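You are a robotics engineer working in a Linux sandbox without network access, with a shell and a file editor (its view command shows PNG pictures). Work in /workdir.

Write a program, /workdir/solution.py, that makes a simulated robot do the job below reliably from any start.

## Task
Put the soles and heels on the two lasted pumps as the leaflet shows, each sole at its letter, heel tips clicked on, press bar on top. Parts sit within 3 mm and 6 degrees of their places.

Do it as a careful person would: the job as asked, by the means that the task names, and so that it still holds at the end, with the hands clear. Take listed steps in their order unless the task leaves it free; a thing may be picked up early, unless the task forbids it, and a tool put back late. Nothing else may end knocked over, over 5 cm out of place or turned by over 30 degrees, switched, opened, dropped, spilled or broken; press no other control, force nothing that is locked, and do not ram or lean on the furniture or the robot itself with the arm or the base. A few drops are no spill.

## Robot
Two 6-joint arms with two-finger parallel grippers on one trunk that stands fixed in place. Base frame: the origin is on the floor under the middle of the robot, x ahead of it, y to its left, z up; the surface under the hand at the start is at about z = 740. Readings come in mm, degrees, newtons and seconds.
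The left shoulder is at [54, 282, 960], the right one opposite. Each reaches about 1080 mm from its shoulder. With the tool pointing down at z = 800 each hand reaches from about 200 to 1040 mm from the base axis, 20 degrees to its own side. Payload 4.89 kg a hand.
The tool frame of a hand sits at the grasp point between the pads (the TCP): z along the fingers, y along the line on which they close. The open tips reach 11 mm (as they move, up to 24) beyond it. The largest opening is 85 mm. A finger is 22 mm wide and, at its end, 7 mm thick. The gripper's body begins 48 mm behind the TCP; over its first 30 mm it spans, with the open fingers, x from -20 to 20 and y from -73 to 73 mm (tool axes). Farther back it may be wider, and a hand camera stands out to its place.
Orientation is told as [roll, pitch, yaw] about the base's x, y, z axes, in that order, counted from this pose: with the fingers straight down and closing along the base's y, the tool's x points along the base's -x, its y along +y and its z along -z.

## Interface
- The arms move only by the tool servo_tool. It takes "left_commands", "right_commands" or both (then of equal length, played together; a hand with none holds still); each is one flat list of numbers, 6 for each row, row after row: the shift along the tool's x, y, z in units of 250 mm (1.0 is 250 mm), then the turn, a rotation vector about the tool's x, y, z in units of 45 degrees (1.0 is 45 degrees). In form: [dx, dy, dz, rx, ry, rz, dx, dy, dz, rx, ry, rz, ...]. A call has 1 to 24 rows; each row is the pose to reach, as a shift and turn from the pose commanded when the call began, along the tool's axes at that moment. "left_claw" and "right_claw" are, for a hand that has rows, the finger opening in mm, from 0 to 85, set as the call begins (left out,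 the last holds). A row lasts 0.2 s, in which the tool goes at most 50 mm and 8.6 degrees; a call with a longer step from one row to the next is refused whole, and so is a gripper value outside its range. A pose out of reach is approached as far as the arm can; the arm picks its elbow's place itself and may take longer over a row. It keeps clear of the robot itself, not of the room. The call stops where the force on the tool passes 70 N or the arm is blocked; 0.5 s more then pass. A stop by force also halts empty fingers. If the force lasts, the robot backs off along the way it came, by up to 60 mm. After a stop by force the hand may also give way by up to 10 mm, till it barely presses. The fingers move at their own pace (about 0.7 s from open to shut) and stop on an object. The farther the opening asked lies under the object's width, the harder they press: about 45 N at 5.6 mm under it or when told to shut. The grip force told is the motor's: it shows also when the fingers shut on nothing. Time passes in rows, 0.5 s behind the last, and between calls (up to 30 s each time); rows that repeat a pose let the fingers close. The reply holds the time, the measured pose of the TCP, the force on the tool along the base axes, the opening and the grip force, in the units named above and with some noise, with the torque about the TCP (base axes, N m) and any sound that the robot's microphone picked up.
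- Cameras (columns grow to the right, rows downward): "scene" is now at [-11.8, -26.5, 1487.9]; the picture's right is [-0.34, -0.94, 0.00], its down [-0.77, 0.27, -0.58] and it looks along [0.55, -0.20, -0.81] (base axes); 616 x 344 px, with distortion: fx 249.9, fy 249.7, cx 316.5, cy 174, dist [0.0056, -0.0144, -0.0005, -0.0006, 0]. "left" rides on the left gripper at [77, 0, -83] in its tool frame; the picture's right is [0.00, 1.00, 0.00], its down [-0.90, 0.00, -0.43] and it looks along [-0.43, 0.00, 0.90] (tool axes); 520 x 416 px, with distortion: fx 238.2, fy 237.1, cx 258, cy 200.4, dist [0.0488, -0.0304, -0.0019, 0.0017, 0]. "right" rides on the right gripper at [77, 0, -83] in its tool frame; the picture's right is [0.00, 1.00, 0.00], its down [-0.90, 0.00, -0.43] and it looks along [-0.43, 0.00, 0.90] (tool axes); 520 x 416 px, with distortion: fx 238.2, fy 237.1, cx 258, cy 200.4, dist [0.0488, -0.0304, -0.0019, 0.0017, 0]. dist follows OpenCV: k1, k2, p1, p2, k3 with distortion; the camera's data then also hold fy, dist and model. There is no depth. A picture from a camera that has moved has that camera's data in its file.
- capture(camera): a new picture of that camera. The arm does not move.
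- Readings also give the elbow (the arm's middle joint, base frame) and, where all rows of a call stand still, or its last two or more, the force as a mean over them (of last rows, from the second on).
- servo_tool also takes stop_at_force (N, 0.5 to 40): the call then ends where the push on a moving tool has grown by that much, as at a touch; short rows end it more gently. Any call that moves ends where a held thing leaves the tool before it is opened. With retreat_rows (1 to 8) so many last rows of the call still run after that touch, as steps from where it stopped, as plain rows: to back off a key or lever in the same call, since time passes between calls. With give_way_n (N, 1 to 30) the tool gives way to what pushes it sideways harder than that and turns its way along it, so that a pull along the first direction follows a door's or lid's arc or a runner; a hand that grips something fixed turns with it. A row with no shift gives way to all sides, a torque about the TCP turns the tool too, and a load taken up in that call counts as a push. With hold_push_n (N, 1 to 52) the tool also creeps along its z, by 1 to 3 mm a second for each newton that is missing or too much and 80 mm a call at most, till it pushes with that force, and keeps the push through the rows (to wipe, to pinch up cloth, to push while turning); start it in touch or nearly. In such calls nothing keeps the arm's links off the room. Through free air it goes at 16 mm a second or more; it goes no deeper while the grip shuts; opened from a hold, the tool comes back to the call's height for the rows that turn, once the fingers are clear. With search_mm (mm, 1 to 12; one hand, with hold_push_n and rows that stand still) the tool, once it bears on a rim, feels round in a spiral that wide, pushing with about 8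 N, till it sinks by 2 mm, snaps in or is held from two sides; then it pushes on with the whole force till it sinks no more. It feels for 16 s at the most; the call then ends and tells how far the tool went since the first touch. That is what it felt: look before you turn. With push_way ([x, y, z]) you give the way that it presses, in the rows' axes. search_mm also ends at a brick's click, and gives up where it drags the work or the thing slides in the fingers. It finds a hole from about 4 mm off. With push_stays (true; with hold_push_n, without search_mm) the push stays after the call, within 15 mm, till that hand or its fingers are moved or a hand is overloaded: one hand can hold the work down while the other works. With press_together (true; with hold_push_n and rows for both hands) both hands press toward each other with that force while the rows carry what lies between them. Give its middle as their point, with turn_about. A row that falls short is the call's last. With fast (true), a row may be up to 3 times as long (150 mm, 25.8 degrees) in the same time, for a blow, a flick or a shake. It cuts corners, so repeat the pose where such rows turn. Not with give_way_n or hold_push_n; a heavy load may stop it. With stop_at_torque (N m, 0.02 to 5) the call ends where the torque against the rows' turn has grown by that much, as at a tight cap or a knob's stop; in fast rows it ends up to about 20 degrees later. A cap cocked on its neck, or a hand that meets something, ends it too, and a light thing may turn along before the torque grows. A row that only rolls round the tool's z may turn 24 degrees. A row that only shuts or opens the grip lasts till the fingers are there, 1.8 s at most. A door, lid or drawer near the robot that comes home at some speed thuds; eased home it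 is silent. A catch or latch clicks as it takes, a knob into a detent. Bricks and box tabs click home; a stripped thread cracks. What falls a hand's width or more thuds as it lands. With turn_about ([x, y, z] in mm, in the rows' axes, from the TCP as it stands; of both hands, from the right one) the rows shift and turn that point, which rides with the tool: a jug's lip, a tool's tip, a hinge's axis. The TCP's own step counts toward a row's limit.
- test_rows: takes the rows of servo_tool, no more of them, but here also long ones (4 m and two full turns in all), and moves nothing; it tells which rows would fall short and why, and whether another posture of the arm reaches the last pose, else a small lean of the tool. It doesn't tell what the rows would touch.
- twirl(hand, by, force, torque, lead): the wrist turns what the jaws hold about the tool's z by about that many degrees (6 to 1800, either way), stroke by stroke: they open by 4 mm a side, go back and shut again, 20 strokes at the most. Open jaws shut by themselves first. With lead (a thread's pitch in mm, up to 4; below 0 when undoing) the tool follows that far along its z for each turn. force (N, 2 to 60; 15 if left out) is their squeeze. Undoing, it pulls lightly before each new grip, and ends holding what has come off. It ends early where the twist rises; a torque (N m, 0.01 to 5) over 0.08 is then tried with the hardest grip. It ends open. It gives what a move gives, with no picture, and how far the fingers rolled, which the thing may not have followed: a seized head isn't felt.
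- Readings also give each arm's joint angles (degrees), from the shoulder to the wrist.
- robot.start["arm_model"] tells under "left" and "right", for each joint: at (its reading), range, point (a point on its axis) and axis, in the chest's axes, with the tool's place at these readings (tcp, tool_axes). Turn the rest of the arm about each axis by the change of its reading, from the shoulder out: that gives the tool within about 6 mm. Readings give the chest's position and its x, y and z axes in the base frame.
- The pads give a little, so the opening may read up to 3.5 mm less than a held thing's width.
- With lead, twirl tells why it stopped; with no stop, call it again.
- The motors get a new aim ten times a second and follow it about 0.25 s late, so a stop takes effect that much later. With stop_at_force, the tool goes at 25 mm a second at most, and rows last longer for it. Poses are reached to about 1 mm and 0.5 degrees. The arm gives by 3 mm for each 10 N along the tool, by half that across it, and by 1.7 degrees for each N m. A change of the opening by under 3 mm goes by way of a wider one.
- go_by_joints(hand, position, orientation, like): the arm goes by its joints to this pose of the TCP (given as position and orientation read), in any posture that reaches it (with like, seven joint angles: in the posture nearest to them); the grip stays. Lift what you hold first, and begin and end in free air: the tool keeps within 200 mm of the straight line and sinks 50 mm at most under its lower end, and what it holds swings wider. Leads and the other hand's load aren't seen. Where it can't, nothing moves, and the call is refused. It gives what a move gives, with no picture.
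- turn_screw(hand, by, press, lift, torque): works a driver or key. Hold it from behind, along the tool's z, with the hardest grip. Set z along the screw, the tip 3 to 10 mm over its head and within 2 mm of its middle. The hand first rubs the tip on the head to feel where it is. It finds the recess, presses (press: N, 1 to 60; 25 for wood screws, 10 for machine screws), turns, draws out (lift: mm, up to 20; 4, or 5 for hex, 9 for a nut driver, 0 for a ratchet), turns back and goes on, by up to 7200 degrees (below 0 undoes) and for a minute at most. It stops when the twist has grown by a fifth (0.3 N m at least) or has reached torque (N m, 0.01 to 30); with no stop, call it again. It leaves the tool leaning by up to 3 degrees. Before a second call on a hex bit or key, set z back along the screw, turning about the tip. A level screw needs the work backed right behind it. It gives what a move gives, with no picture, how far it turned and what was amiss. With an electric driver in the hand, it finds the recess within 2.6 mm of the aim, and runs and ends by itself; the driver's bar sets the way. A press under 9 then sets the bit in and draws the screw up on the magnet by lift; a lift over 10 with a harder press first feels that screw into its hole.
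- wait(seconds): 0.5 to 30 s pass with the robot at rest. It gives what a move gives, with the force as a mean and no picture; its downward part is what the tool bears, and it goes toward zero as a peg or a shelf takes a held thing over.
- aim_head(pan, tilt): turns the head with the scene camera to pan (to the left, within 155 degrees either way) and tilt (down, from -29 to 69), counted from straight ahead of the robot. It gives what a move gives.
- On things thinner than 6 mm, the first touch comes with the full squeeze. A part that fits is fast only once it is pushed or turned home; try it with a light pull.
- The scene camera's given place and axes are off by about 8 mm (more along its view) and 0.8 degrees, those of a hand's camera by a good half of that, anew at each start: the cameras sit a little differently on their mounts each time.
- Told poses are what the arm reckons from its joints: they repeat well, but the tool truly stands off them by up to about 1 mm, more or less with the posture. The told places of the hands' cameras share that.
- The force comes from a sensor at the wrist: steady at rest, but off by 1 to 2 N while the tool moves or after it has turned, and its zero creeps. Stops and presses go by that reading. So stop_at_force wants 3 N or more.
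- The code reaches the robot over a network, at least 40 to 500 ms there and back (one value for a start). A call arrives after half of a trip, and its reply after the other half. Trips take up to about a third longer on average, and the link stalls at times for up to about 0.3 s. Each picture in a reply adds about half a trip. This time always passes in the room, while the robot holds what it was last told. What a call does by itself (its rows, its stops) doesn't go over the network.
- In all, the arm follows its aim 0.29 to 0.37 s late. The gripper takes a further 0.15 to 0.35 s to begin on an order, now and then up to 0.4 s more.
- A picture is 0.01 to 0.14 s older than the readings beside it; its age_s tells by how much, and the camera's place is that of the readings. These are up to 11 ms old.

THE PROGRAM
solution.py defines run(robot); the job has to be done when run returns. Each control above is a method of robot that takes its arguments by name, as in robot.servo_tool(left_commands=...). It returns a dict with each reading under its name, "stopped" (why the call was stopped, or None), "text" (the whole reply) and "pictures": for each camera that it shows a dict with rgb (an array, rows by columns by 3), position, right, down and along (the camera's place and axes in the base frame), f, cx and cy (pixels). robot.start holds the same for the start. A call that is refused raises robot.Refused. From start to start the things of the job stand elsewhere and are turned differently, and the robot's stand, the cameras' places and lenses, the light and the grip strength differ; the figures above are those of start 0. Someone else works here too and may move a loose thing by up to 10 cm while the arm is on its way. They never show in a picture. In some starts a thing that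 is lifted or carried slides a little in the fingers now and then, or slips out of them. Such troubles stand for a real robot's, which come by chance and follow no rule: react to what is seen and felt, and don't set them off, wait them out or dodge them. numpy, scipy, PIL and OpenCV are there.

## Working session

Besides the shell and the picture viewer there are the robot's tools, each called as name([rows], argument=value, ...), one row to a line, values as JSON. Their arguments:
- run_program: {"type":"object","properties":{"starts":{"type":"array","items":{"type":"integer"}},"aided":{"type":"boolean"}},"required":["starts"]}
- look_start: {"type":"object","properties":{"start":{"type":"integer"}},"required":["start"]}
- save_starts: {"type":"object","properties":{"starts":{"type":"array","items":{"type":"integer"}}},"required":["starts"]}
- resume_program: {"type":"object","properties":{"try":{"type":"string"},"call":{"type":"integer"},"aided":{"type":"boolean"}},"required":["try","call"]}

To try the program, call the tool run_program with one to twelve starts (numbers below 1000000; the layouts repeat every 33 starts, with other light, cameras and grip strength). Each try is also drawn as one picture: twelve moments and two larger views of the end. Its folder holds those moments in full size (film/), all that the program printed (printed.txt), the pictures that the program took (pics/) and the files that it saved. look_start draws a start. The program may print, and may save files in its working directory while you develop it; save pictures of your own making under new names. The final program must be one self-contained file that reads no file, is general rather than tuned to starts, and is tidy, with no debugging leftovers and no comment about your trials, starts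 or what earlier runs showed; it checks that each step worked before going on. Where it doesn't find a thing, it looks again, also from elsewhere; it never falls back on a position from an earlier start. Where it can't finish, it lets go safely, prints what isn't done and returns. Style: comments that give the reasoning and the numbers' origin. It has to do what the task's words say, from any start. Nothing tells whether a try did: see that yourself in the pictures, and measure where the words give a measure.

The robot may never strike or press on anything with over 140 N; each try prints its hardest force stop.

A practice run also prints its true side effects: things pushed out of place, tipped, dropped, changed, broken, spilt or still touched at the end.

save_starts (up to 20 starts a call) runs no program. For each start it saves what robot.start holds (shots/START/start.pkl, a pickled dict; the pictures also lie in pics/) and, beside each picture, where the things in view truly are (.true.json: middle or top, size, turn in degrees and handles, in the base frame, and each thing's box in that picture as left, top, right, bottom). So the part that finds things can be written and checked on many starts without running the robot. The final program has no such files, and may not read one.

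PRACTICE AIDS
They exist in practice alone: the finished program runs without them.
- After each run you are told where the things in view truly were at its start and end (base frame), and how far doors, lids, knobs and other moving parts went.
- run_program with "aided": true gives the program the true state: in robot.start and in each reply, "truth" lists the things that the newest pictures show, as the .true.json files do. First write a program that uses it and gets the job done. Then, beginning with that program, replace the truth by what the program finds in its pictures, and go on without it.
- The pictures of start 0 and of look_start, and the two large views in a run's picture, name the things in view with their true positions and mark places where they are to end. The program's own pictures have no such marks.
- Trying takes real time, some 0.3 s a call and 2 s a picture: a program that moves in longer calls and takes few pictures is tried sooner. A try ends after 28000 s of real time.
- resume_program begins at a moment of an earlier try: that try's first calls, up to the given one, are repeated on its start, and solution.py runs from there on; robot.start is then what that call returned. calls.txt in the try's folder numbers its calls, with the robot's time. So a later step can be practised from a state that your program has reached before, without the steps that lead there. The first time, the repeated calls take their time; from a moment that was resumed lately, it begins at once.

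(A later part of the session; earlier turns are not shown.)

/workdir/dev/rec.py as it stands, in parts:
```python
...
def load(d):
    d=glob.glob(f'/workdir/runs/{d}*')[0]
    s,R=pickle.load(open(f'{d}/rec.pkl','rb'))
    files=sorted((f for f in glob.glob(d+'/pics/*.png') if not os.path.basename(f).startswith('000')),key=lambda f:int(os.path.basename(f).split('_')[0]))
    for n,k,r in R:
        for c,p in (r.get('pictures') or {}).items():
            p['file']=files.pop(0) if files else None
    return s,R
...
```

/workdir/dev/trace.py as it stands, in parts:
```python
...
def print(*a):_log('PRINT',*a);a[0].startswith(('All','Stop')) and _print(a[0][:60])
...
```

run_program(starts=[366,367,368,369,370,371,372,373,374,375,376,377])

```text
start 366: the program ran to its end; ended at 1418 s after 680 calls; force stops 0; side effects: none; picture: runs/038_start366/film.png
truly, at the start (base frame, mm): steel shank middle [434.0, -73.0, 752.0], turned 80.0 degrees; cork filler middle [697.0, 59.0, 755.0], turned -88.0 degrees; left outsole middle [648.0, -19.0, 774.0], turned -88.0 degrees; grip pad middle [775.0, 61.0, 756.0], turned -88.0 degrees; heel block middle [353.0, 154.0, 748.0], turned -148.0 degrees; heel trim middle [602.0, 135.0, 756.0], turned -88.0 degrees; heel lift middle [766.0, 227.0, 746.0], turned -134.0 degrees; steel shank middle [669.0, -556.0, 761.0], turned 92.0 degrees; cork filler middle [702.0, -498.0, 755.0], turned -89.0 degrees; right outsole middle [650.0, -422.0, 774.0], turned -89.0 degrees; grip pad middle [780.0, -497.0, 756.0], turned -89.0 degrees; heel block middle [481.0, -588.0, 752.0], turned -15.0 degrees; heel trim middle [611.0, -578.0, 756.0], turned -89.0 degrees; heel lift middle [691.0, -663.0, 746.0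], turned -22.0 degrees; press bar middle [402.0, -326.0, 758.0], turned -75.0 degrees; heel tip middle [770.0, 139.0, 758.0], turned -88.0 degrees
truly, at the end (base frame, mm): left outsole middle [681.0, -157.0, 855.0], turned -90.0 degrees; grip pad middle [750.0, -158.0, 876.0], turned -90.0 degrees; heel block middle [586.0, -164.0, 846.0], turned -90.0 degrees; heel trim middle [587.0, -164.0, 856.0], turned -91.0 degrees; heel lift middle [587.0, -164.0, 864.0], turned -90.0 degrees; right outsole middle [681.0, -283.0, 855.0], turned -90.0 degrees; grip pad middle [749.0, -283.0, 876.0], turned -92.0 degrees; heel block middle [586.0, -276.0, 846.0], turned -91.0 degrees; heel trim middle [587.0, -276.0, 856.0], turned -89.0 degrees; heel lift middle [587.0, -276.0, 864.0], turned -90.0 degrees; press bar middle [750.0, -221.0, 897.0], turned 90.0 degrees; heel tip middle [587.0, -164.0, 874.0], turned -89.0 degrees; heel tip middle [587.0, -276.0, 874.0], turned -89.0 degrees; black polish tin middle [513.0, 385.0, 751.0], turned -90.0 degrees
right outsole on pump R: the right outsole is not to be made out in the fingers
heel trim on pump L: the right hand did not get there: stopped in row 1 (right hand): the held thing left the tool; the commanded pose is now the measured one
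heel lift on pump R: the heel lift slipped out
All parts are on.

start 367: the program ran to its end; ended at 1697 s after 810 calls; force stops 0; side effects: none; picture: runs/038_start367/film.png
truly, at the start (base frame, mm): steel shank middle [384.0, -190.0, 752.0], turned 170.0 degrees; cork filler middle [695.0, 89.0, 755.0], turned -91.0 degrees; left outsole middle [643.0, 13.0, 774.0], turned -91.0 degrees; grip pad middle [773.0, 88.0, 756.0], turned -91.0 degrees; heel block middle [383.0, -17.0, 748.0], turned 42.0 degrees; heel trim middle [604.0, 168.0, 756.0], turned -91.0 degrees; heel lift middle [914.0, 129.0, 746.0], turned 1.0 degrees; steel shank middle [457.0, -512.0, 752.0], turned 1.0 degrees; cork filler middle [708.0, -510.0, 755.0], turned -92.0 degrees; right outsole middle [660.0, -431.0, 774.0], turned -92.0 degrees; grip pad middle [786.0, -513.0, 756.0], turned -92.0 degrees; heel block middle [532.0, -613.0, 754.0], turned 134.0 degrees; heel trim middle [613.0, -585.0, 756.0], turned -92.0 degrees; heel lift middle [706.0, -624.0, 752.0], turned 79.0 degrees; press bar middle [477.0, -225.0, 758.0], turned -93.0 degrees; heel tip middle [772.0, 166.0, 758.0], turned -91.0 degrees
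truly, at the end (base frame, mm): left outsole middle [682.0, -158.0, 855.0], turned -90.0 degrees; grip pad middle [750.0, -158.0, 876.0], turned -90.0 degrees; heel block middle [586.0, -164.0, 846.0], turned -89.0 degrees; heel trim middle [586.0, -164.0, 856.0], turned -89.0 degrees; heel lift middle [586.0, -164.0, 864.0], turned -89.0 degrees; right outsole middle [682.0, -283.0, 855.0], turned -90.0 degrees; grip pad middle [750.0, -283.0, 876.0], turned -91.0 degrees; heel block middle [586.0, -276.0, 846.0], turned -90.0 degrees; heel trim middle [587.0, -276.0, 856.0], turned -90.0 degrees; heel lift middle [586.0, -276.0, 864.0], turned -90.0 degrees; press bar middle [751.0, -219.0, 897.0], turned -90.0 degrees; heel tip middle [587.0, -164.0, 874.0], turned -91.0 degrees; heel tip middle [587.0, -276.0, 874.0], turned -91.0 degrees; black polish tin middle [513.0, 385.0, 751.0], turned -90.0 degrees
grip pad on pump L: the right hand did not get there: stopped in row 7 (right hand): the held thing left the tool; the commanded pose is now the measured one
Nothing shows which face of the grip pad is up; it is used as it lies.
All parts are on.

start 368: the program ran to its end; ended at 1308 s after 662 calls; force stops 0; side effects: none; picture: runs/038_start368/film.png
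truly, at the start (base frame, mm): steel shank middle [510.0, -49.0, 753.0], turned -117.0 degrees; cork filler middle [786.0, -27.0, 755.0], turned -88.0 degrees; left outsole middle [737.0, -105.0, 774.0], turned -88.0 degrees; grip pad middle [864.0, -25.0, 756.0], turned -88.0 degrees; heel block middle [414.0, 57.0, 748.0], turned -169.0 degrees; heel trim middle [692.0, 49.0, 756.0], turned -88.0 degrees; heel lift middle [674.0, -19.0, 752.0], turned -21.0 degrees; steel shank middle [527.0, -712.0, 752.0], turned 78.0 degrees; cork filler middle [757.0, -606.0, 755.0], turned -77.0 degrees; right outsole middle [690.0, -543.0, 774.0], turned -77.0 degrees; grip pad middle [833.0, -588.0, 756.0], turned -77.0 degrees; heel block middle [768.0, -710.0, 754.0], turned 62.0 degrees; heel trim middle [685.0, -703.0, 756.0], turned -77.0 degrees; heel lift middle [467.0, -615.0, 746.0], turned 73.0 degrees; press bar middle [393.0, -353.0, 758.0], turned -45.0 degrees; heel tip middle [860.0, 53.0, 758.0], turned -88.0 degrees
truly, at the end (base frame, mm): left outsole middle [682.0, -257.0, 855.0], turned -90.0 degrees; grip pad middle [750.0, -257.0, 876.0], turned -90.0 degrees; heel block middle [587.0, -264.0, 846.0], turned -90.0 degrees; heel trim middle [587.0, -264.0, 856.0], turned -90.0 degrees; heel lift middle [587.0, -264.0, 864.0], turned -90.0 degrees; right outsole middle [682.0, -382.0, 855.0], turned -90.0 degrees; grip pad middle [751.0, -382.0, 876.0], turned -89.0 degrees; heel block middle [587.0, -376.0, 846.0], turned -90.0 degrees; heel trim middle [587.0, -376.0, 856.0], turned -89.0 degrees; heel lift middle [586.0, -376.0, 864.0], turned -90.0 degrees; press bar middle [750.0, -320.0, 897.0], turned 90.0 degrees; heel tip middle [587.0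, -264.0, 874.0], turned -90.0 degrees; heel tip middle [587.0, -376.0, 874.0], turned -90.0 degrees
heel block on pump R: the right hand did not get there: stopped in row 14 (right hand): the held thing left the tool; the commanded pose is now the measured one
heel lift on pump R: the heel lift slipped out
All parts are on.

start 369: the program ran to its end; ended at 1603 s after 751 calls; force stops 0; side effects: none; picture: runs/038_start369/film.png
truly, at the start (base frame, mm): steel shank middle [692.0, 169.0, 753.0], turned -124.0 degrees; cork filler middle [683.0, 13.0, 755.0], turned -90.0 degrees; left outsole middle [632.0, -64.0, 774.0], turned -90.0 degrees; grip pad middle [761.0, 13.0, 756.0], turned -90.0 degrees; heel block middle [473.0, 135.0, 753.0], turned 14.0 degrees; heel trim middle [590.0, 90.0, 756.0], turned -90.0 degrees; heel lift middle [560.0, 171.0, 746.0], turned -174.0 degrees; steel shank middle [497.0, -405.0, 754.0], turned 1.0 degrees; cork filler middle [693.0, -559.0, 755.0], turned -90.0 degrees; right outsole middle [642.0, -482.0, 774.0], turned -90.0 degrees; grip pad middle [771.0, -559.0, 756.0], turned -90.0 degrees; heel block middle [402.0, -429.0, 748.0], turned 33.0 degrees; heel trim middle [601.0, -637.0, 756.0], turned -90.0 degrees; heel lift middle [608.0, -702.0, 746.0], turned 87.0 degrees; press bar middle [410.0, -222.0, 758.0], turned 84.0 degrees; heel tip middle [758.0, 91.0, 758.0], turned -90.0 degrees
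truly, at the end (base frame, mm): left outsole middle [682.0, -207.0, 855.0], turned -90.0 degrees; grip pad middle [751.0, -208.0, 876.0], turned -90.0 degrees; heel block middle [587.0, -214.0, 846.0], turned -90.0 degrees; heel trim middle [587.0, -214.0, 856.0], turned -90.0 degrees; heel lift middle [586.0, -213.0, 864.0], turned -90.0 degrees; right outsole middle [682.0, -333.0, 855.0], turned -90.0 degrees; grip pad middle [749.0, -332.0, 876.0], turned -90.0 degrees; heel block middle [587.0, -326.0, 846.0], turned -89.0 degrees; heel trim middle [586.0, -326.0, 856.0], turned -90.0 degrees; heel lift middle [587.0, -326.0, 864.0], turned -90.0 degrees; press bar middle [750.0, -270.0, 897.0], turned 90.0 degrees; heel tip middle [587.0, -214.0, 874.0], turned -91.0 degrees; heel tip middle [587.0, -326.0, 874.0], turned -90.0 degrees
All parts are on.

start 370: the program ran to its end; ended at 1045 s after 608 calls; force stops 0; side effects: none; picture: runs/038_start370/film.png
truly, at the start (base frame, mm): steel shank middle [430.0, -35.0, 752.0], turned -141.0 degrees; cork filler middle [693.0, 19.0, 755.0], turned -90.0 degrees; left outsole middle [591.0, 17.0, 755.0], turned 26.0 degrees; grip pad middle [771.0, 19.0, 756.0], turned -90.0 degrees; heel block middle [458.0, 79.0, 752.0], turned 162.0 degrees; heel trim middle [601.0, 97.0, 756.0], turned -90.0 degrees; heel lift middle [898.0, -18.0, 746.0], turned -57.0 degrees; steel shank middle [404.0, -379.0, 752.0], turned 38.0 degrees; cork filler middle [688.0, -557.0, 755.0], turned -92.0 degrees; right outsole middle [598.0, -470.0, 774.0], turned -91.0 degrees; grip pad middle [766.0, -560.0, 756.0], turned -92.0 degrees; heel block middle [406.0, -598.0, 748.0], turned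 16.0 degrees; heel trim middle [592.0, -631.0, 756.0], turned -92.0 degrees; heel lift middle [908.0, -566.0, 746.0], turned -162.0 degrees; press bar middle [481.0, -270.0, 758.0], turned -90.0 degrees; heel tip middle [769.0, 97.0, 758.0], turned -90.0 degrees
truly, at the end (base frame, mm): left outsole middle [682.0, -207.0, 855.0], turned -90.0 degrees; grip pad middle [751.0, -208.0, 876.0], turned -89.0 degrees; heel block middle [587.0, -214.0, 846.0], turned -89.0 degrees; heel trim middle [587.0, -214.0, 856.0], turned -90.0 degrees; heel lift middle [587.0, -214.0, 864.0], turned -90.0 degrees; right outsole middle [682.0, -333.0, 855.0], turned -90.0 degrees; grip pad middle [751.0, -333.0, 876.0], turned -90.0 degrees; heel block middle [587.0, -326.0, 846.0], turned -90.0 degrees; heel trim middle [586.0, -326.0, 856.0], turned -90.0 degrees; heel lift middle [587.0, -326.0, 864.0], turned -90.0 degrees; press bar middle [751.0, -270.0, 897.0], turned -90.0 degrees; heel tip middle [587.0, -214.0, 874.0], turned -90.0 degrees; heel tip middle [587.0, -326.0, 874.0], turned -90.0 degrees
All parts are on.

start 371: the program ran to its end; ended at 1278 s after 699 calls; force stops 0; side effects: none; picture: runs/038_start371/film.png
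truly, at the start (base frame, mm): steel shank middle [559.0, 47.0, 756.0], turned -111.0 degrees; cork filler middle [779.0, 8.0, 755.0], turned -93.0 degrees; left outsole middle [724.0, -66.0, 774.0], turned -93.0 degrees; grip pad middle [857.0, 4.0, 756.0], turned -93.0 degrees; heel block middle [794.0, 106.0, 754.0], turned -86.0 degrees; heel trim middle [691.0, 91.0, 756.0], turned -93.0 degrees; heel lift middle [907.0, -66.0, 749.0], turned 5.0 degrees; steel shank middle [446.0, -644.0, 753.0], turned -107.0 degrees; cork filler middle [704.0, -613.0, 755.0], turned -86.0 degrees; right outsole middle [648.0, -540.0, 774.0], turned -86.0 degrees; grip pad middle [782.0, -608.0, 756.0], turned -86.0 degrees; heel block middle [386.0, -520.0, 748.0], turned -82.0 degrees; heel trim middle [617.0, -697.0, 756.0], turned -86.0 degrees; heel lift middle [714.0, -736.0, 751.0], turned 104.0 degrees; press bar middle [365.0, -307.0, 758.0], turned -35.0 degrees; heel tip middle [859.0, 82.0, 758.0], turned -93.0 degrees
truly, at the end (base frame, mm): left outsole middle [682.0, -257.0, 855.0], turned -90.0 degrees; grip pad middle [751.0, -258.0, 876.0], turned -90.0 degrees; heel block middle [586.0, -263.0, 846.0], turned -90.0 degrees; heel trim middle [587.0, -264.0, 856.0], turned -90.0 degrees; heel lift middle [587.0, -263.0, 864.0], turned -90.0 degrees; right outsole middle [682.0, -382.0, 855.0], turned -90.0 degrees; grip pad middle [750.0, -382.0, 876.0], turned -91.0 degrees; heel block middle [586.0, -375.0, 846.0], turned -90.0 degrees; heel trim middle [587.0, -376.0, 856.0], turned -90.0 degrees; heel lift middle [586.0, -375.0, 864.0], turned -90.0 degrees; press bar middle [751.0, -320.0, 897.0], turned -90.0 degrees; heel tip middle [587.0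, -264.0, 874.0], turned -91.0 degrees; heel tip middle [587.0, -376.0, 874.0], turned -90.0 degrees
All parts are on.

start 372: the program ran to its end; ended at 1387 s after 729 calls; force stops 0; side effects: none; picture: runs/038_start372/film.png
truly, at the start (base frame, mm): steel shank middle [458.0, 166.0, 753.0], turned -160.0 degrees; cork filler middle [692.0, 65.0, 755.0], turned -89.0 degrees; left outsole middle [587.0, 43.0, 763.0], turned -10.0 degrees; grip pad middle [770.0, 66.0, 756.0], turned -89.0 degrees; heel block middle [408.0, -199.0, 748.0], turned 130.0 degrees; heel trim middle [599.0, 142.0, 756.0], turned -89.0 degrees; heel lift middle [816.0, 247.0, 746.0], turned 97.0 degrees; steel shank middle [530.0, -658.0, 752.0], turned -101.0 degrees; cork filler middle [693.0, -509.0, 755.0], turned -90.0 degrees; right outsole middle [583.0, -428.0, 773.0], turned -81.0 degrees; grip pad middle [771.0, -509.0, 756.0], turned -90.0 degrees; heel block middle [409.0, -564.0, 748.0], turned -170.0 degrees; heel trim middle [601.0, -587.0, 756.0], turned -90.0 degrees; heel lift middle [521.0, -559.0, 752.0], turned -43.0 degrees; press bar middle [481.0, -220.0, 758.0], turned -90.0 degrees; heel tip middle [767.0, 144.0, 758.0], turned -89.0 degrees
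truly, at the end (base frame, mm): left outsole middle [682.0, -157.0, 855.0], turned -90.0 degrees; grip pad middle [750.0, -157.0, 876.0], turned -89.0 degrees; heel block middle [586.0, -163.0, 846.0], turned -90.0 degrees; heel trim middle [587.0, -276.0, 856.0], turned -90.0 degrees; heel lift middle [587.0, -164.0, 864.0], turned -90.0 degrees; right outsole middle [682.0, -283.0, 855.0], turned -90.0 degrees; grip pad middle [750.0, -283.0, 876.0], turned -91.0 degrees; heel block middle [586.0, -276.0, 846.0], turned -90.0 degrees; heel trim middle [587.0, -164.0, 856.0], turned -90.0 degrees; heel lift middle [587.0, -276.0, 864.0], turned -90.0 degrees; press bar middle [750.0, -220.0, 897.0], turned -90.0 degrees; heel tip middle [587.0, -164.0, 874.0], turned -90.0 degrees; heel tip middle [587.0, -276.0, 874.0], turned -90.0 degrees; black polish tin middle [513.0, 385.0, 751.0], turned -90.0 degrees
left outsole on pump L: the left outsole has slid too far in the fingers
All parts are on.

start 373: the program ran to its end; ended at 1261 s after 723 calls; force stops 0; side effects: none; picture: runs/038_start373/film.png
truly, at the start (base frame, mm): steel shank middle [706.0, 115.0, 758.0], turned -74.0 degrees; cork filler middle [766.0, 95.0, 755.0], turned -88.0 degrees; left outsole middle [718.0, 16.0, 774.0], turned -88.0 degrees; grip pad middle [844.0, 99.0, 756.0], turned -88.0 degrees; heel block middle [543.0, 100.0, 752.0], turned -2.0 degrees; heel trim middle [670.0, 169.0, 756.0], turned -88.0 degrees; heel lift middle [353.0, 89.0, 746.0], turned 43.0 degrees; steel shank middle [612.0, -658.0, 752.0], turned 76.0 degrees; cork filler middle [697.0, -503.0, 755.0], turned -89.0 degrees; right outsole middle [645.0, -427.0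, 774.0], turned -89.0 degrees; grip pad middle [775.0, -502.0, 756.0], turned -89.0 degrees; heel block middle [328.0, -362.0, 748.0], turned -82.0 degrees; heel trim middle [606.0, -583.0, 756.0], turned -89.0 degrees; heel lift middle [327.0, -473.0, 746.0], turned -61.0 degrees; press bar middle [462.0, -215.0, 758.0], turned -84.0 degrees; heel tip middle [838.0, 176.0, 758.0], turned -88.0 degrees
truly, at the end (base frame, mm): left outsole middle [682.0, -156.0, 855.0], turned -90.0 degrees; grip pad middle [751.0, -158.0, 876.0], turned -89.0 degrees; heel block middle [587.0, -164.0, 846.0], turned -90.0 degrees; heel trim middle [587.0, -164.0, 856.0], turned -89.0 degrees; heel lift middle [587.0, -164.0, 864.0], turned -90.0 degrees; right outsole middle [682.0, -282.0, 855.0], turned -90.0 degrees; grip pad middle [750.0, -282.0, 876.0], turned -91.0 degrees; heel block middle [586.0, -275.0, 846.0], turned -90.0 degrees; heel trim middle [587.0, -276.0, 856.0], turned -89.0 degrees; heel lift middle [587.0, -275.0, 864.0], turned -90.0 degrees; press bar middle [750.0, -220.0, 897.0], turned -90.0 degrees; heel tip middle [587.0, -164.0, 874.0], turned -90.0 degrees; heel tip middle [587.0, -276.0, 874.0], turned -90.0 degrees; black polish tin middle [513.0, 385.0, 751.0], turned -90.0 degrees
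steel shank on pump R: the fingers did not close on the steel shank as they should
All parts are on.

start 374: the program ran to its end; ended at 1133 s after 643 calls; force stops 0; side effects: none; picture: runs/038_start374/film.png
truly, at the start (base frame, mm): steel shank middle [698.0, 133.0, 758.0], turned -3.0 degrees; cork filler middle [693.0, 67.0, 755.0], turned -85.0 degrees; left outsole middle [642.0, -8.0, 774.0], turned -90.0 degrees; grip pad middle [771.0, 69.0, 756.0], turned -90.0 degrees; heel block middle [325.0, 88.0, 748.0], turned -85.0 degrees; heel trim middle [601.0, 147.0, 756.0], turned -90.0 degrees; heel lift middle [945.0, 74.0, 746.0], turned 60.0 degrees; steel shank middle [389.0, -416.0, 752.0], turned 10.0 degrees; cork filler middle [666.0, -533.0, 755.0], turned -93.0 degrees; right outsole middle [619.0, -453.0, 774.0], turned -93.0 degrees; grip pad middle [744.0, -537.0, 756.0], turned -93.0 degrees; heel block middle [443.0, -592.0, 753.0], turned 25.0 degrees; heel trim middle [570.0, -606.0, 756.0], turned -93.0 degrees; heel lift middle [881.0, -472.0, 746.0], turned 65.0 degrees; press bar middle [480.0, -227.0, 758.0], turned -95.0 degrees; heel tip middle [769.0, 147.0, 758.0], turned -90.0 degrees
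truly, at the end (base frame, mm): left outsole middle [682.0, -156.0, 855.0], turned -90.0 degrees; grip pad middle [751.0, -156.0, 876.0], turned -90.0 degrees; heel block middle [587.0, -164.0, 846.0], turned -90.0 degrees; heel trim middle [587.0, -164.0, 856.0], turned -90.0 degrees; heel lift middle [586.0, -164.0, 864.0], turned -90.0 degrees; right outsole middle [682.0, -282.0, 855.0], turned -90.0 degrees; grip pad middle [750.0, -281.0, 876.0], turned -90.0 degrees; heel block middle [587.0, -276.0, 846.0], turned -90.0 degrees; heel trim middle [587.0, -276.0, 856.0], turned -89.0 degrees; heel lift middle [587.0, -276.0, 864.0], turned -90.0 degrees; press bar middle [751.0, -220.0, 897.0], turned -90.0 degrees; heel tip middle [587.0, -164.0, 874.0], turned -90.0 degrees; heel tip middle [587.0, -276.0, 874.0], turned -90.0 degrees; black polish tin middle [513.0, 385.0, 751.0], turned -90.0 degrees
press bar: the press bar seems to have been moved
All parts are on.

start 375: the program ran to its end; ended at 1443 s after 764 calls; force stops 0; side effects: none; picture: runs/038_start375/film.png
truly, at the start (base frame, mm): steel shank middle [630.0, 116.0, 758.0], turned 44.0 degrees; cork filler middle [746.0, 56.0, 755.0], turned -92.0 degrees; left outsole middle [693.0, -20.0, 774.0], turned -92.0 degrees; grip pad middle [824.0, 53.0, 756.0], turned -92.0 degrees; heel block middle [388.0, -52.0, 748.0], turned 30.0 degrees; heel trim middle [657.0, 137.0, 756.0], turned -92.0 degrees; heel lift middle [331.0, 114.0, 746.0], turned -7.0 degrees; steel shank middle [741.0, -666.0, 747.0], turned -127.0 degrees; cork filler middle [693.0, -509.0, 755.0], turned -90.0 degrees; right outsole middle [628.0, -366.0, 756.0], turned -87.0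 degrees; grip pad middle [771.0, -509.0, 756.0], turned -90.0 degrees; heel block middle [587.0, -511.0, 754.0], turned 9.0 degrees; heel trim middle [601.0, -587.0, 756.0], turned -90.0 degrees; heel lift middle [939.0, -556.0, 746.0], turned -121.0 degrees; press bar middle [408.0, -291.0, 758.0], turned 86.0 degrees; heel tip middle [824.0, 131.0, 758.0], turned -92.0 degrees
truly, at the end (base frame, mm): left outsole middle [682.0, -158.0, 855.0], turned -90.0 degrees; grip pad middle [750.0, -159.0, 876.0], turned -92.0 degrees; heel block middle [587.0, -163.0, 846.0], turned -90.0 degrees; heel trim middle [587.0, -164.0, 856.0], turned -90.0 degrees; heel lift middle [586.0, -164.0, 864.0], turned -90.0 degrees; right outsole middle [682.0, -283.0, 855.0], turned -90.0 degrees; grip pad middle [750.0, -284.0, 876.0], turned -91.0 degrees; heel block middle [587.0, -276.0, 846.0], turned -90.0 degrees; heel trim middle [587.0, -276.0, 856.0], turned -90.0 degrees; heel lift middle [587.0, -276.0, 864.0], turned -90.0 degrees; press bar middle [751.0, -219.0, 897.0], turned -90.0 degrees; heel tip middle [587.0, -164.0, 874.0], turned -89.0 degrees; heel tip middle [587.0, -276.0, 874.0], turned -90.0 degrees; black polish tin middle [513.0, 385.0, 751.0], turned -90.0 degrees
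heel block on pump L: the fingers met something over the heel block
All parts are on.

start 376: the program ran to its end; ended at 1262 s after 671 calls; force stops 0; side effects: none; picture: runs/038_start376/film.png
truly, at the start (base frame, mm): steel shank middle [723.0, 116.0, 758.0], turned -90.0 degrees; cork filler middle [746.0, 84.0, 755.0], turned -100.0 degrees; left outsole middle [683.0, 17.0, 774.0], turned -100.0 degrees; grip pad middle [823.0, 71.0, 756.0], turned -100.0 degrees; heel block middle [350.0, -40.0, 748.0], turned -23.0 degrees; heel trim middle [668.0, 176.0, 756.0], turned -100.0 degrees; heel lift middle [452.0, 101.0, 746.0], turned 152.0 degrees; steel shank middle [586.0, -525.0, 758.0], turned -29.0 degrees; cork filler middle [693.0, -509.0, 755.0], turned -90.0 degrees; right outsole middle [645.0, -358.0, 755.0], turned -97.0 degrees; grip pad middle [771.0, -509.0, 756.0], turned -90.0 degrees; heel block middle [405.0, -606.0, 748.0], turned -10.0 degrees; heel trim middle [601.0, -587.0, 756.0], turned -90.0 degrees; heel lift middle [493.0, -556.0, 752.0], turned 72.0 degrees; press bar middle [439.0, -235.0, 758.0], turned -89.0 degrees; heel tip middle [833.0, 148.0, 758.0], turned -100.0 degrees
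truly, at the end (base frame, mm): left outsole middle [682.0, -158.0, 855.0], turned -90.0 degrees; grip pad middle [750.0, -158.0, 876.0], turned -91.0 degrees; heel block middle [587.0, -164.0, 846.0], turned -90.0 degrees; heel trim middle [587.0, -163.0, 856.0], turned -90.0 degrees; heel lift middle [587.0, -164.0, 864.0], turned -90.0 degrees; right outsole middle [682.0, -283.0, 855.0], turned -90.0 degrees; grip pad middle [750.0, -283.0, 876.0], turned -91.0 degrees; heel block middle [586.0, -277.0, 846.0], turned -90.0 degrees; heel trim middle [587.0, -276.0, 856.0], turned -90.0 degrees; heel lift middle [587.0, -276.0, 864.0], turned -90.0 degrees; press bar middle [751.0, -220.0, 897.0], turned -90.0 degrees; heel tip middle [587.0, -164.0, 874.0], turned -89.0 degrees; heel tip middle [587.0, -276.0, 874.0], turned -90.0 degrees; black polish tin middle [513.0, 385.0, 751.0], turned -90.0 degrees
All parts are on.

start 377: the program ran to its end; ended at 1981 s after 1003 calls; force stops 0; side effects: none; picture: runs/038_start377/film.png
truly, at the start (base frame, mm): steel shank middle [436.0, 178.0, 750.0], turned -96.0 degrees; cork filler middle [660.0, 134.0, 755.0], turned -94.0 degrees; left outsole middle [493.0, 32.0, 751.0], turned 69.0 degrees; grip pad middle [738.0, 128.0, 756.0], turned -94.0 degrees; heel block middle [472.0, 233.0, 754.0], turned -72.0 degrees; heel trim middle [573.0, 218.0, 756.0], turned -94.0 degrees; heel lift middle [895.0, 148.0, 746.0], turned -95.0 degrees; steel shank middle [541.0, -511.0, 758.0], turned 77.0 degrees; cork filler middle [744.0, -445.0, 755.0], turned -90.0 degrees; right outsole middle [693.0, -368.0, 774.0], turned -90.0 degrees; grip pad middle [822.0, -446.0, 756.0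], turned -90.0 degrees; heel block middle [670.0, -618.0, 748.0], turned 0.0 degrees; heel trim middle [651.0, -523.0, 756.0], turned -90.0 degrees; heel lift middle [462.0, -362.0, 746.0], turned -119.0 degrees; press bar middle [398.0, -210.0, 758.0], turned -144.0 degrees; heel tip middle [741.0, 206.0, 758.0], turned -94.0 degrees
truly, at the end (base frame, mm): left outsole middle [682.0, -106.0, 855.0], turned -89.0 degrees; grip pad middle [751.0, -105.0, 876.0], turned -89.0 degrees; heel block middle [586.0, -114.0, 846.0], turned -90.0 degrees; heel trim middle [587.0, -114.0, 856.0], turned -90.0 degrees; heel lift middle [587.0, -114.0, 864.0], turned -90.0 degrees; right outsole middle [682.0, -234.0, 855.0], turned -90.0 degrees; grip pad middle [750.0, -234.0, 876.0], turned -91.0 degrees; heel block middle [586.0, -227.0, 846.0], turned -90.0 degrees; heel trim middle [587.0, -226.0, 856.0], turned -90.0 degrees; heel lift middle [587.0, -226.0, 864.0], turned -90.0 degrees; press bar middle [751.0, -169.0, 897.0], turned 90.0 degrees; heel tip middle [587.0, -114.0, 874.0], turned -90.0 degrees; heel tip middle [587.0, -226.0, 874.0], turned -90.0 degrees; black polish tin middle [513.0, 435.0, 751.0], turned -90.0 degrees
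steel shank on pump L: the steel shank slipped out
steel shank on pump L: the steel shank slipped out
right outsole on pump R: the right hand did not get there: stopped in row 3 (right hand): the held thing left the tool; the commanded pose is now the measured one
All parts are on.
```

```bash
cd /workdir; OMP_NUM_THREADS=1 python dev/f3.py 038 366:-220 367:-220 368:-320 369:-270 370:-270 371:-320 372:-220 373:-220 374:-220 375:-220 376:-220 377:-170; ls runs/038_start377; head -5 runs/038_start377/calls.txt | cut -c1-250; grep -c . runs/038_start377/calls.txt; grep -i "snap\|pop\|thud" runs/038_start377/calls.txt | cut -c1-200 | head
```

```text
calls.txt
film
film.png
pics
printed.txt
solution.py
1 8.1 s servo_tool
2 12.1 s servo_tool
3 12.2 s capture
4 15.7 s servo_tool
5 15.8 s capture
1003
```

View /workdir/runs/038_start377/film.png

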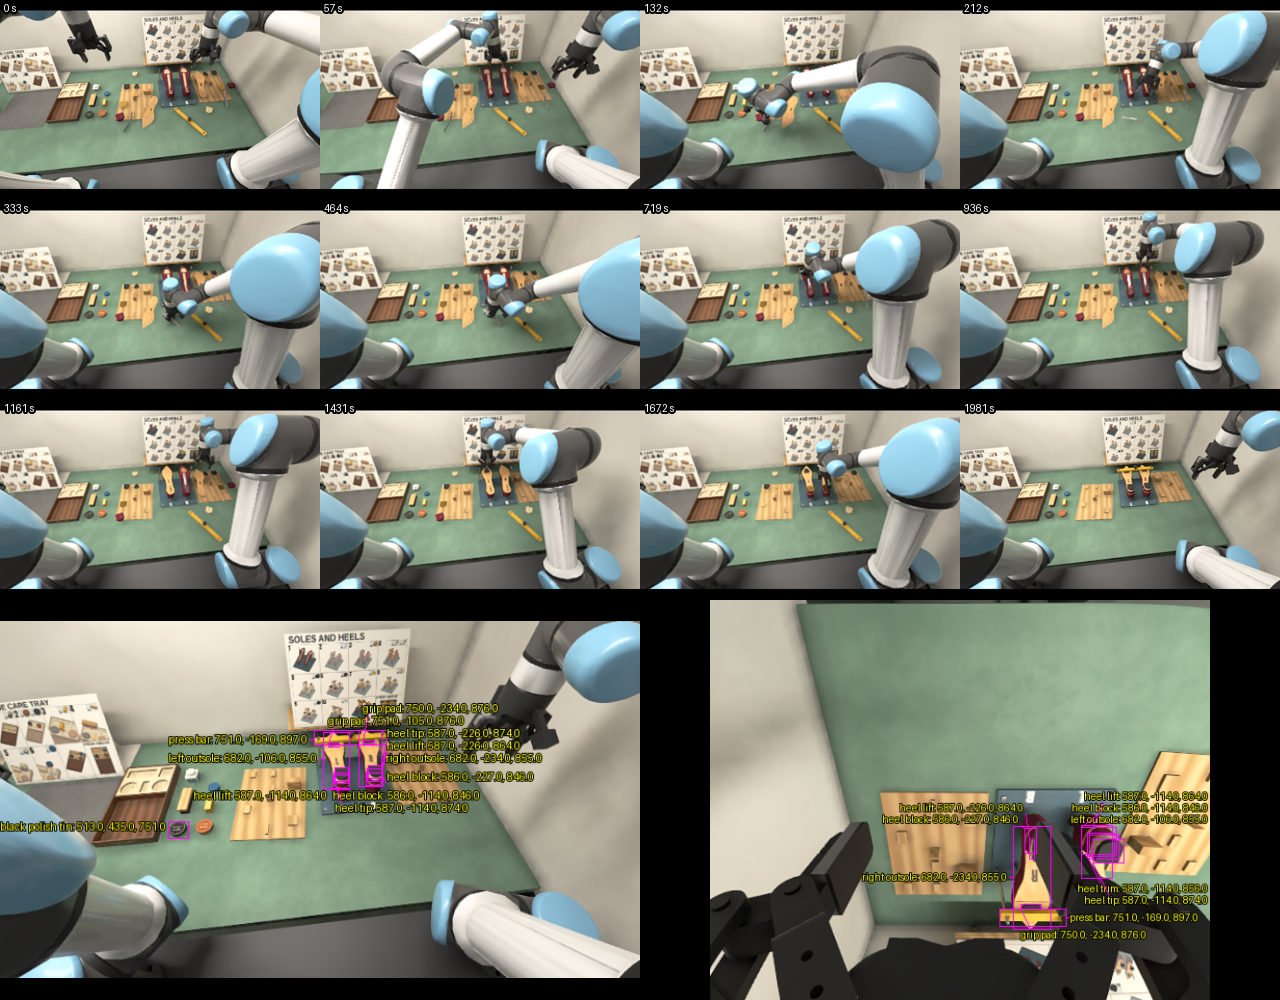

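View /workdir/dev/sheet_f3_0.png

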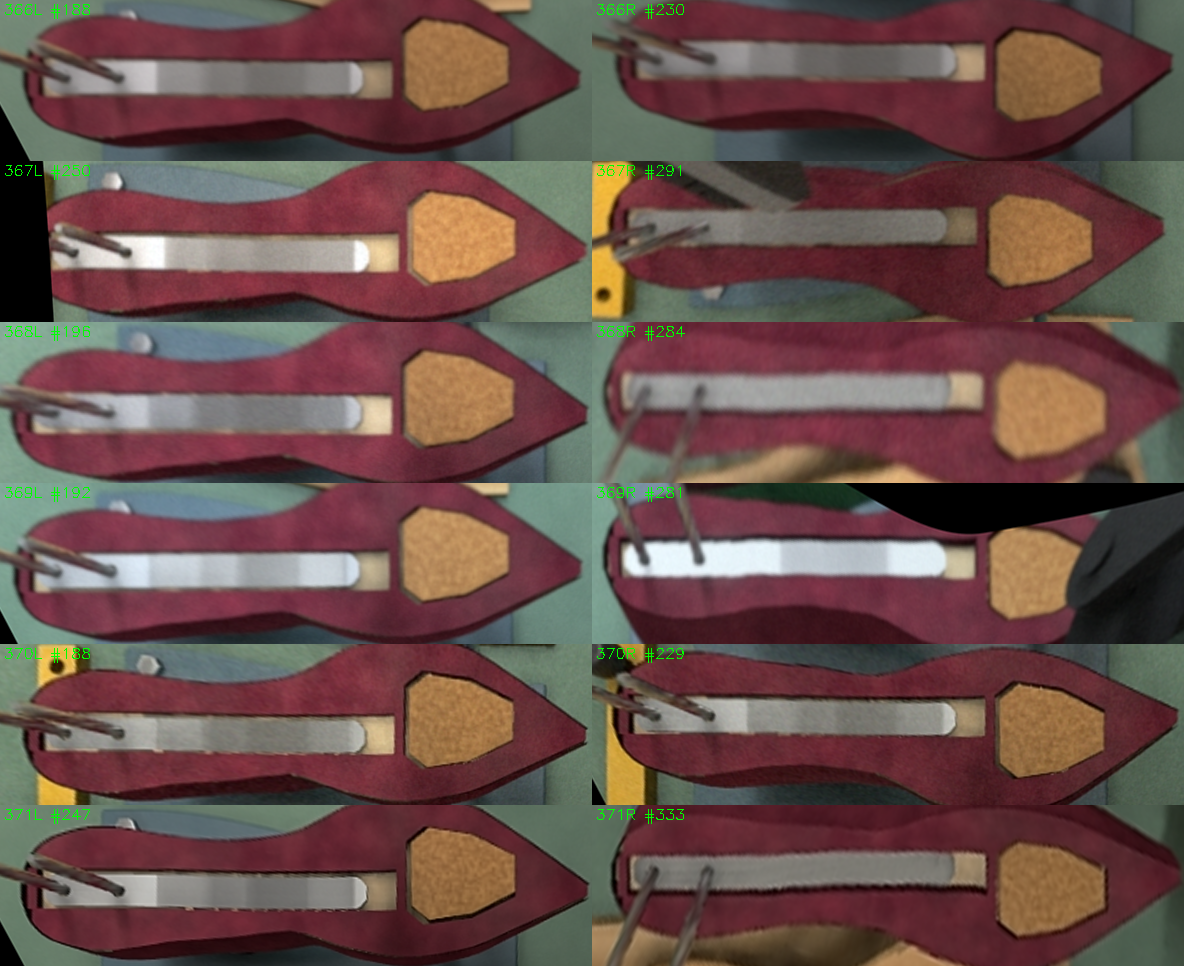

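View /workdir/dev/sheet_f3_1.png

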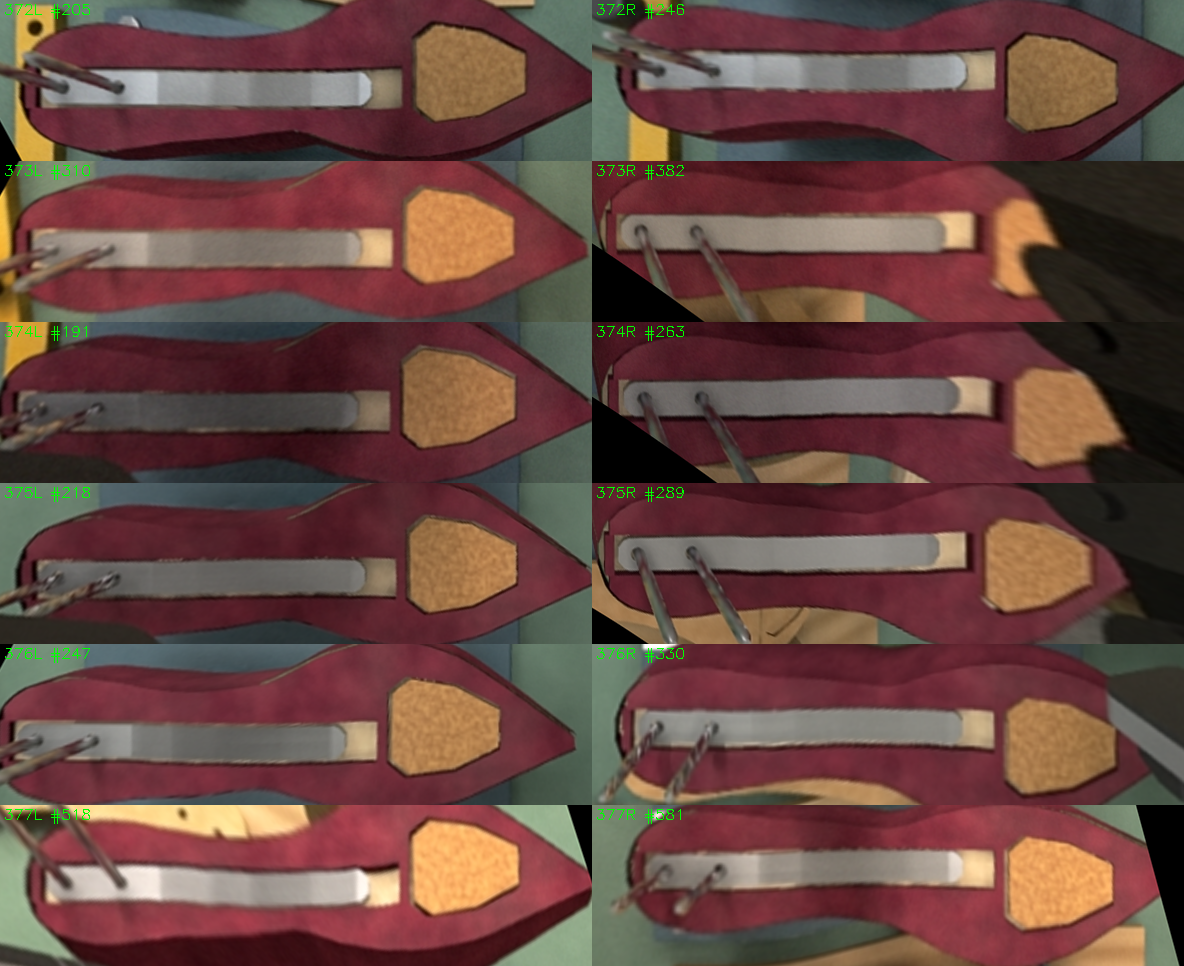

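```bash
cd /workdir; python - <<'E'
import glob,json,numpy as np
T=[l.split() for l in open('runs/038_start377/calls.txt')]
caps=[(int(t[0]),float(t[1])) for t in T if t[3]=='capture']
fs=sorted(glob.glob('runs/038_start377/pics/*.json'));print(len(fs),len(caps),fs[:5],fs[-1])
fs=[f for f in fs if not f.split('/')[-1].startswith('000')]
out=[]
for f,(n,t) in zip(fs,caps):
    if 120<t<1000:
        c=json.load(open(f));p=np.array(c['position']);a=np.array(c['along']);q=p+a*(748-p[2])/a[2]
        out.append(f"{f.split('/')[-1][:5]} c{n} {t:.0f}s ({q[0]:.0f},{q[1]:.0f}) h{p[2]:.0f}")
print(' | '.join(out))
E
```

```text
215 212 ['runs/038_start377/pics/000_left.json', 'runs/038_start377/pics/000_right.json', 'runs/038_start377/pics/000_scene.json', 'runs/038_start377/pics/004_right.json', 'runs/038_start377/pics/007_right.json'] runs/038_start377/pics/992_right.json
068_r c54 132s (438,127) h932 | 070_r c56 135s (435,135) h933 | 076_r c60 152s (414,163) h902 | 090_r c72 177s (452,-82) h930 | 093_r c74 180s (457,-103) h929 | 097_r c77 191s (386,-162) h894 | 1001_ c86 205s (846,-492) h914 | 1004_ c88 208s (801,-491) h924 | 1007_ c90 212s (817,-539) h919 | 1014_ c92 226s (587,-210) h1026 | 1016_ c94 229s (577,-220) h1006 | 1023_ c97 241s (578,-144) h1040 | 1025_ c109 270s (620,-209) h1020 | 1034_ c111 272s (398,-321) h974 | 1036_ c114 283s (405,-329) h947 | 1039_ c126 313s (353,-299) h881 | 1047_ c128 315s (750,-58) h1032 | 1049_ c131 328s (751,-51) h1036 | 1051_ c143 356s (751,-65) h1016 | 1061_ c145 358s (713,-155) h1104 | 1063_ c148 370s (787,-135) h1064 | 107_r c160 398s (425,-50) h1026 | 109_r c162 400s (395,-60) h1013 | 112_r c165 412s (482,-115) h991 | 115_r c177 440s (455,-91) h937 | 117_r c179 443s (440,-75) h928 | 121_r c182 455s (417,-118) h907 | 135_r c194 483s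 (438,-69) h937 | 137_r c196 485s (452,-79) h937 | 141_r c199 496s (411,-107) h907 | 154_r c211 525s (437,-69) h937 | 157_r c213 528s (453,-79) h936 | 160_r c216 541s (412,-107) h908 | 174_r c228 570s (438,-69) h937 | 176_r c230 572s (453,-79) h936 | 179_r c233 585s (410,-108) h908 | 193_r c245 614s (438,-69) h936 | 195_r c247 617s (452,-78) h937 | 198_r c250 628s (412,-109) h907 | 212_r c259 643s (437,-69) h936 | 214_r c261 646s (454,-79) h937 | 217_r c263 648s (410,-107) h908 | 230_r c265 655s (437,-69) h936 | 232_r c267 658s (453,-80) h936 | 236_r c270 664s (410,-108) h908 | 249_r c277 676s (437,-69) h937 | 251_r c279 678s (453,-79) h937 | 254_r c282 682s (411,-108) h908 | 267_r c289 693s (437,-69) h936 | 269_r c291 696s (452,-80) h937 | 273_r c305 727s (411,-109) h907 | 286_r c307 732s (436,-69) h936 | 288_r c311 744s (453,-79) h936 | 291_r c319 760s (410,-109) h908 | 300_r c321 762s (469,-73) h1026 | 302_r c324 766s (416,-44) h1013 | 305_r c331 777s (425,-38) h991 | 307_r c333 780s (392,-32) h938 | 309_r c347 811s (413,-31) h928 | 312_r c349 814s (329,-71) h921 | 319_r c352 818s (645,-113) h1011 | 321_r c360 832s (639,-113) h992 | 324_r c362 833s (628,-113) h973 | 332_r c364 834s (741,-115) h1027 | 334_r c371 843s (689,-91) h1012 | 349_r c373 846s (579,-536) h936 | 351_r c387 875s (545,-464) h936 | 355_r c389 880s (604,-525) h927 | 364_r c392 884s (646,-228) h1010 | 366_r c400 897s (636,-220) h991 | 369_r c402 899s (629,-222) h974 | 376_r c404 900s (716,-226) h1035 | 378_r c411 909s (689,-202) h1013 | 393_r c413 911s (691,151) h920
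```

```bash
cd /workdir; ls runs/038_start377/pics | grep png | awk -F_ '$1>=121 && $1<=137' | tr '\n' ' '; python - <<'E'
import cv2,numpy as np
d='runs/038_start377/pics/'
ims=[cv2.imread(d+f'{n}_right.png') for n in (115,121,135,141,286,307)]
cv2.imwrite('dev/a.png',np.vstack([np.hstack(ims[:3]),np.hstack(ims[3:])]))
E
ls runs/038_start377/film; sed -n 88,112p runs/038_start377/calls.txt | tr '\n' ';'; cat dev/flip5.py | head -40
```

```text
121_right.png 135_right.png 137_right.png 00_0s.png
01_57s.png
02_132s.png
03_212s.png
04_333s.png
05_464s.png
06_719s.png
07_936s.png
08_1161s.png
09_1431s.png
10_1672s.png
11_1981s.png
88 207.6 s capture;89 212.2 s servo_tool;90 212.3 s capture;91 226.4 s servo_tool;92 226.5 s capture;93 228.8 s servo_tool;94 228.8 s capture;95 239.0 s servo_tool;96 240.9 s servo_tool;97 240.9 s capture;98 243.8 s servo_tool;99 245.5 s servo_tool;100 246.9 s servo_tool;101 249.0 s servo_tool;102 250.9 s servo_tool;103 253.1 s servo_tool;104 254.8 s servo_tool;105 256.0 s servo_tool;106 257.9 s servo_tool;107 267.5 s servo_tool;108 269.4 s servo_tool;109 269.5 s capture;110 271.8 s servo_tool;111 271.8 s capture;112 281.4 s servo_tool;
# ---- dev experiment: turn a cork over first; let parts fall on the way now and then ----
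_survey=Cobbler.survey
def _sv(W):
    _survey(W);Cobbler.survey=_survey
    for k,side in _PRE*_old(W):
        try:
            t=max(W.loose(k),key=lambda t:(t.centre[2]>750,side*t.centre[1]))
            _conf=Cobbler.confirm
            def _cf(W,h,t):
                n=_conf(W,h,t)
                if n.kind is k:n.on_back=True
                return n
            Cobbler.confirm=_cf
            try:W.take(t,None)
            finally:Cobbler.confirm=_conf
            W.free_hands()
        except (Setback,ValueError) as e:
            _log('PRINT',e)
            with contextlib.suppress(Setback):W.free_hands()
Cobbler.survey=_sv
_PRE=((CORK,1),)
def _old(W):return int(W.robot.start['pictures']['scene']['rgb'].sum()) in [59099873, 75554470, 75192692]
_put=Cobbler.put_on;_RNG=[];_DONE=set()
def _pu(W,g,s):
    if not _RNG:_RNG.append(np.random.default_rng(int(W.robot.start['pictures']['scene']['rgb'].sum())))
    r=_RNG[0]
    if s.name not in _DONE and r.random()<(.4 if _old(W) else .3):
        _DONE.add(s.name);h=g.hand;rows=W.route(h,g.over(s.clear));k=int(len(rows)*r.random()**1.5) if _old(W) else max(len(rows)-int(r.integers(1,6)),0)
        if not(k and h.play(rows[:k])):
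            _log(' DROPTEST',s.name,_f(apply(h.pose@inverse(g.tool),g.kind.centre),0))
            h.play(rows[k:k+3],**{h.name+'_claw':min(g.width+12,85)});h.play(rows[k+3:k+5]+[(rows[k+3:k+5] or [h.pose])[-1]]);h.rise(20);h.set_claw(g.width-10)
        raise Setback('dropped')
    _DONE.add(s.name);_put(W,g,s)
Cobbler.put_on=_pu
```

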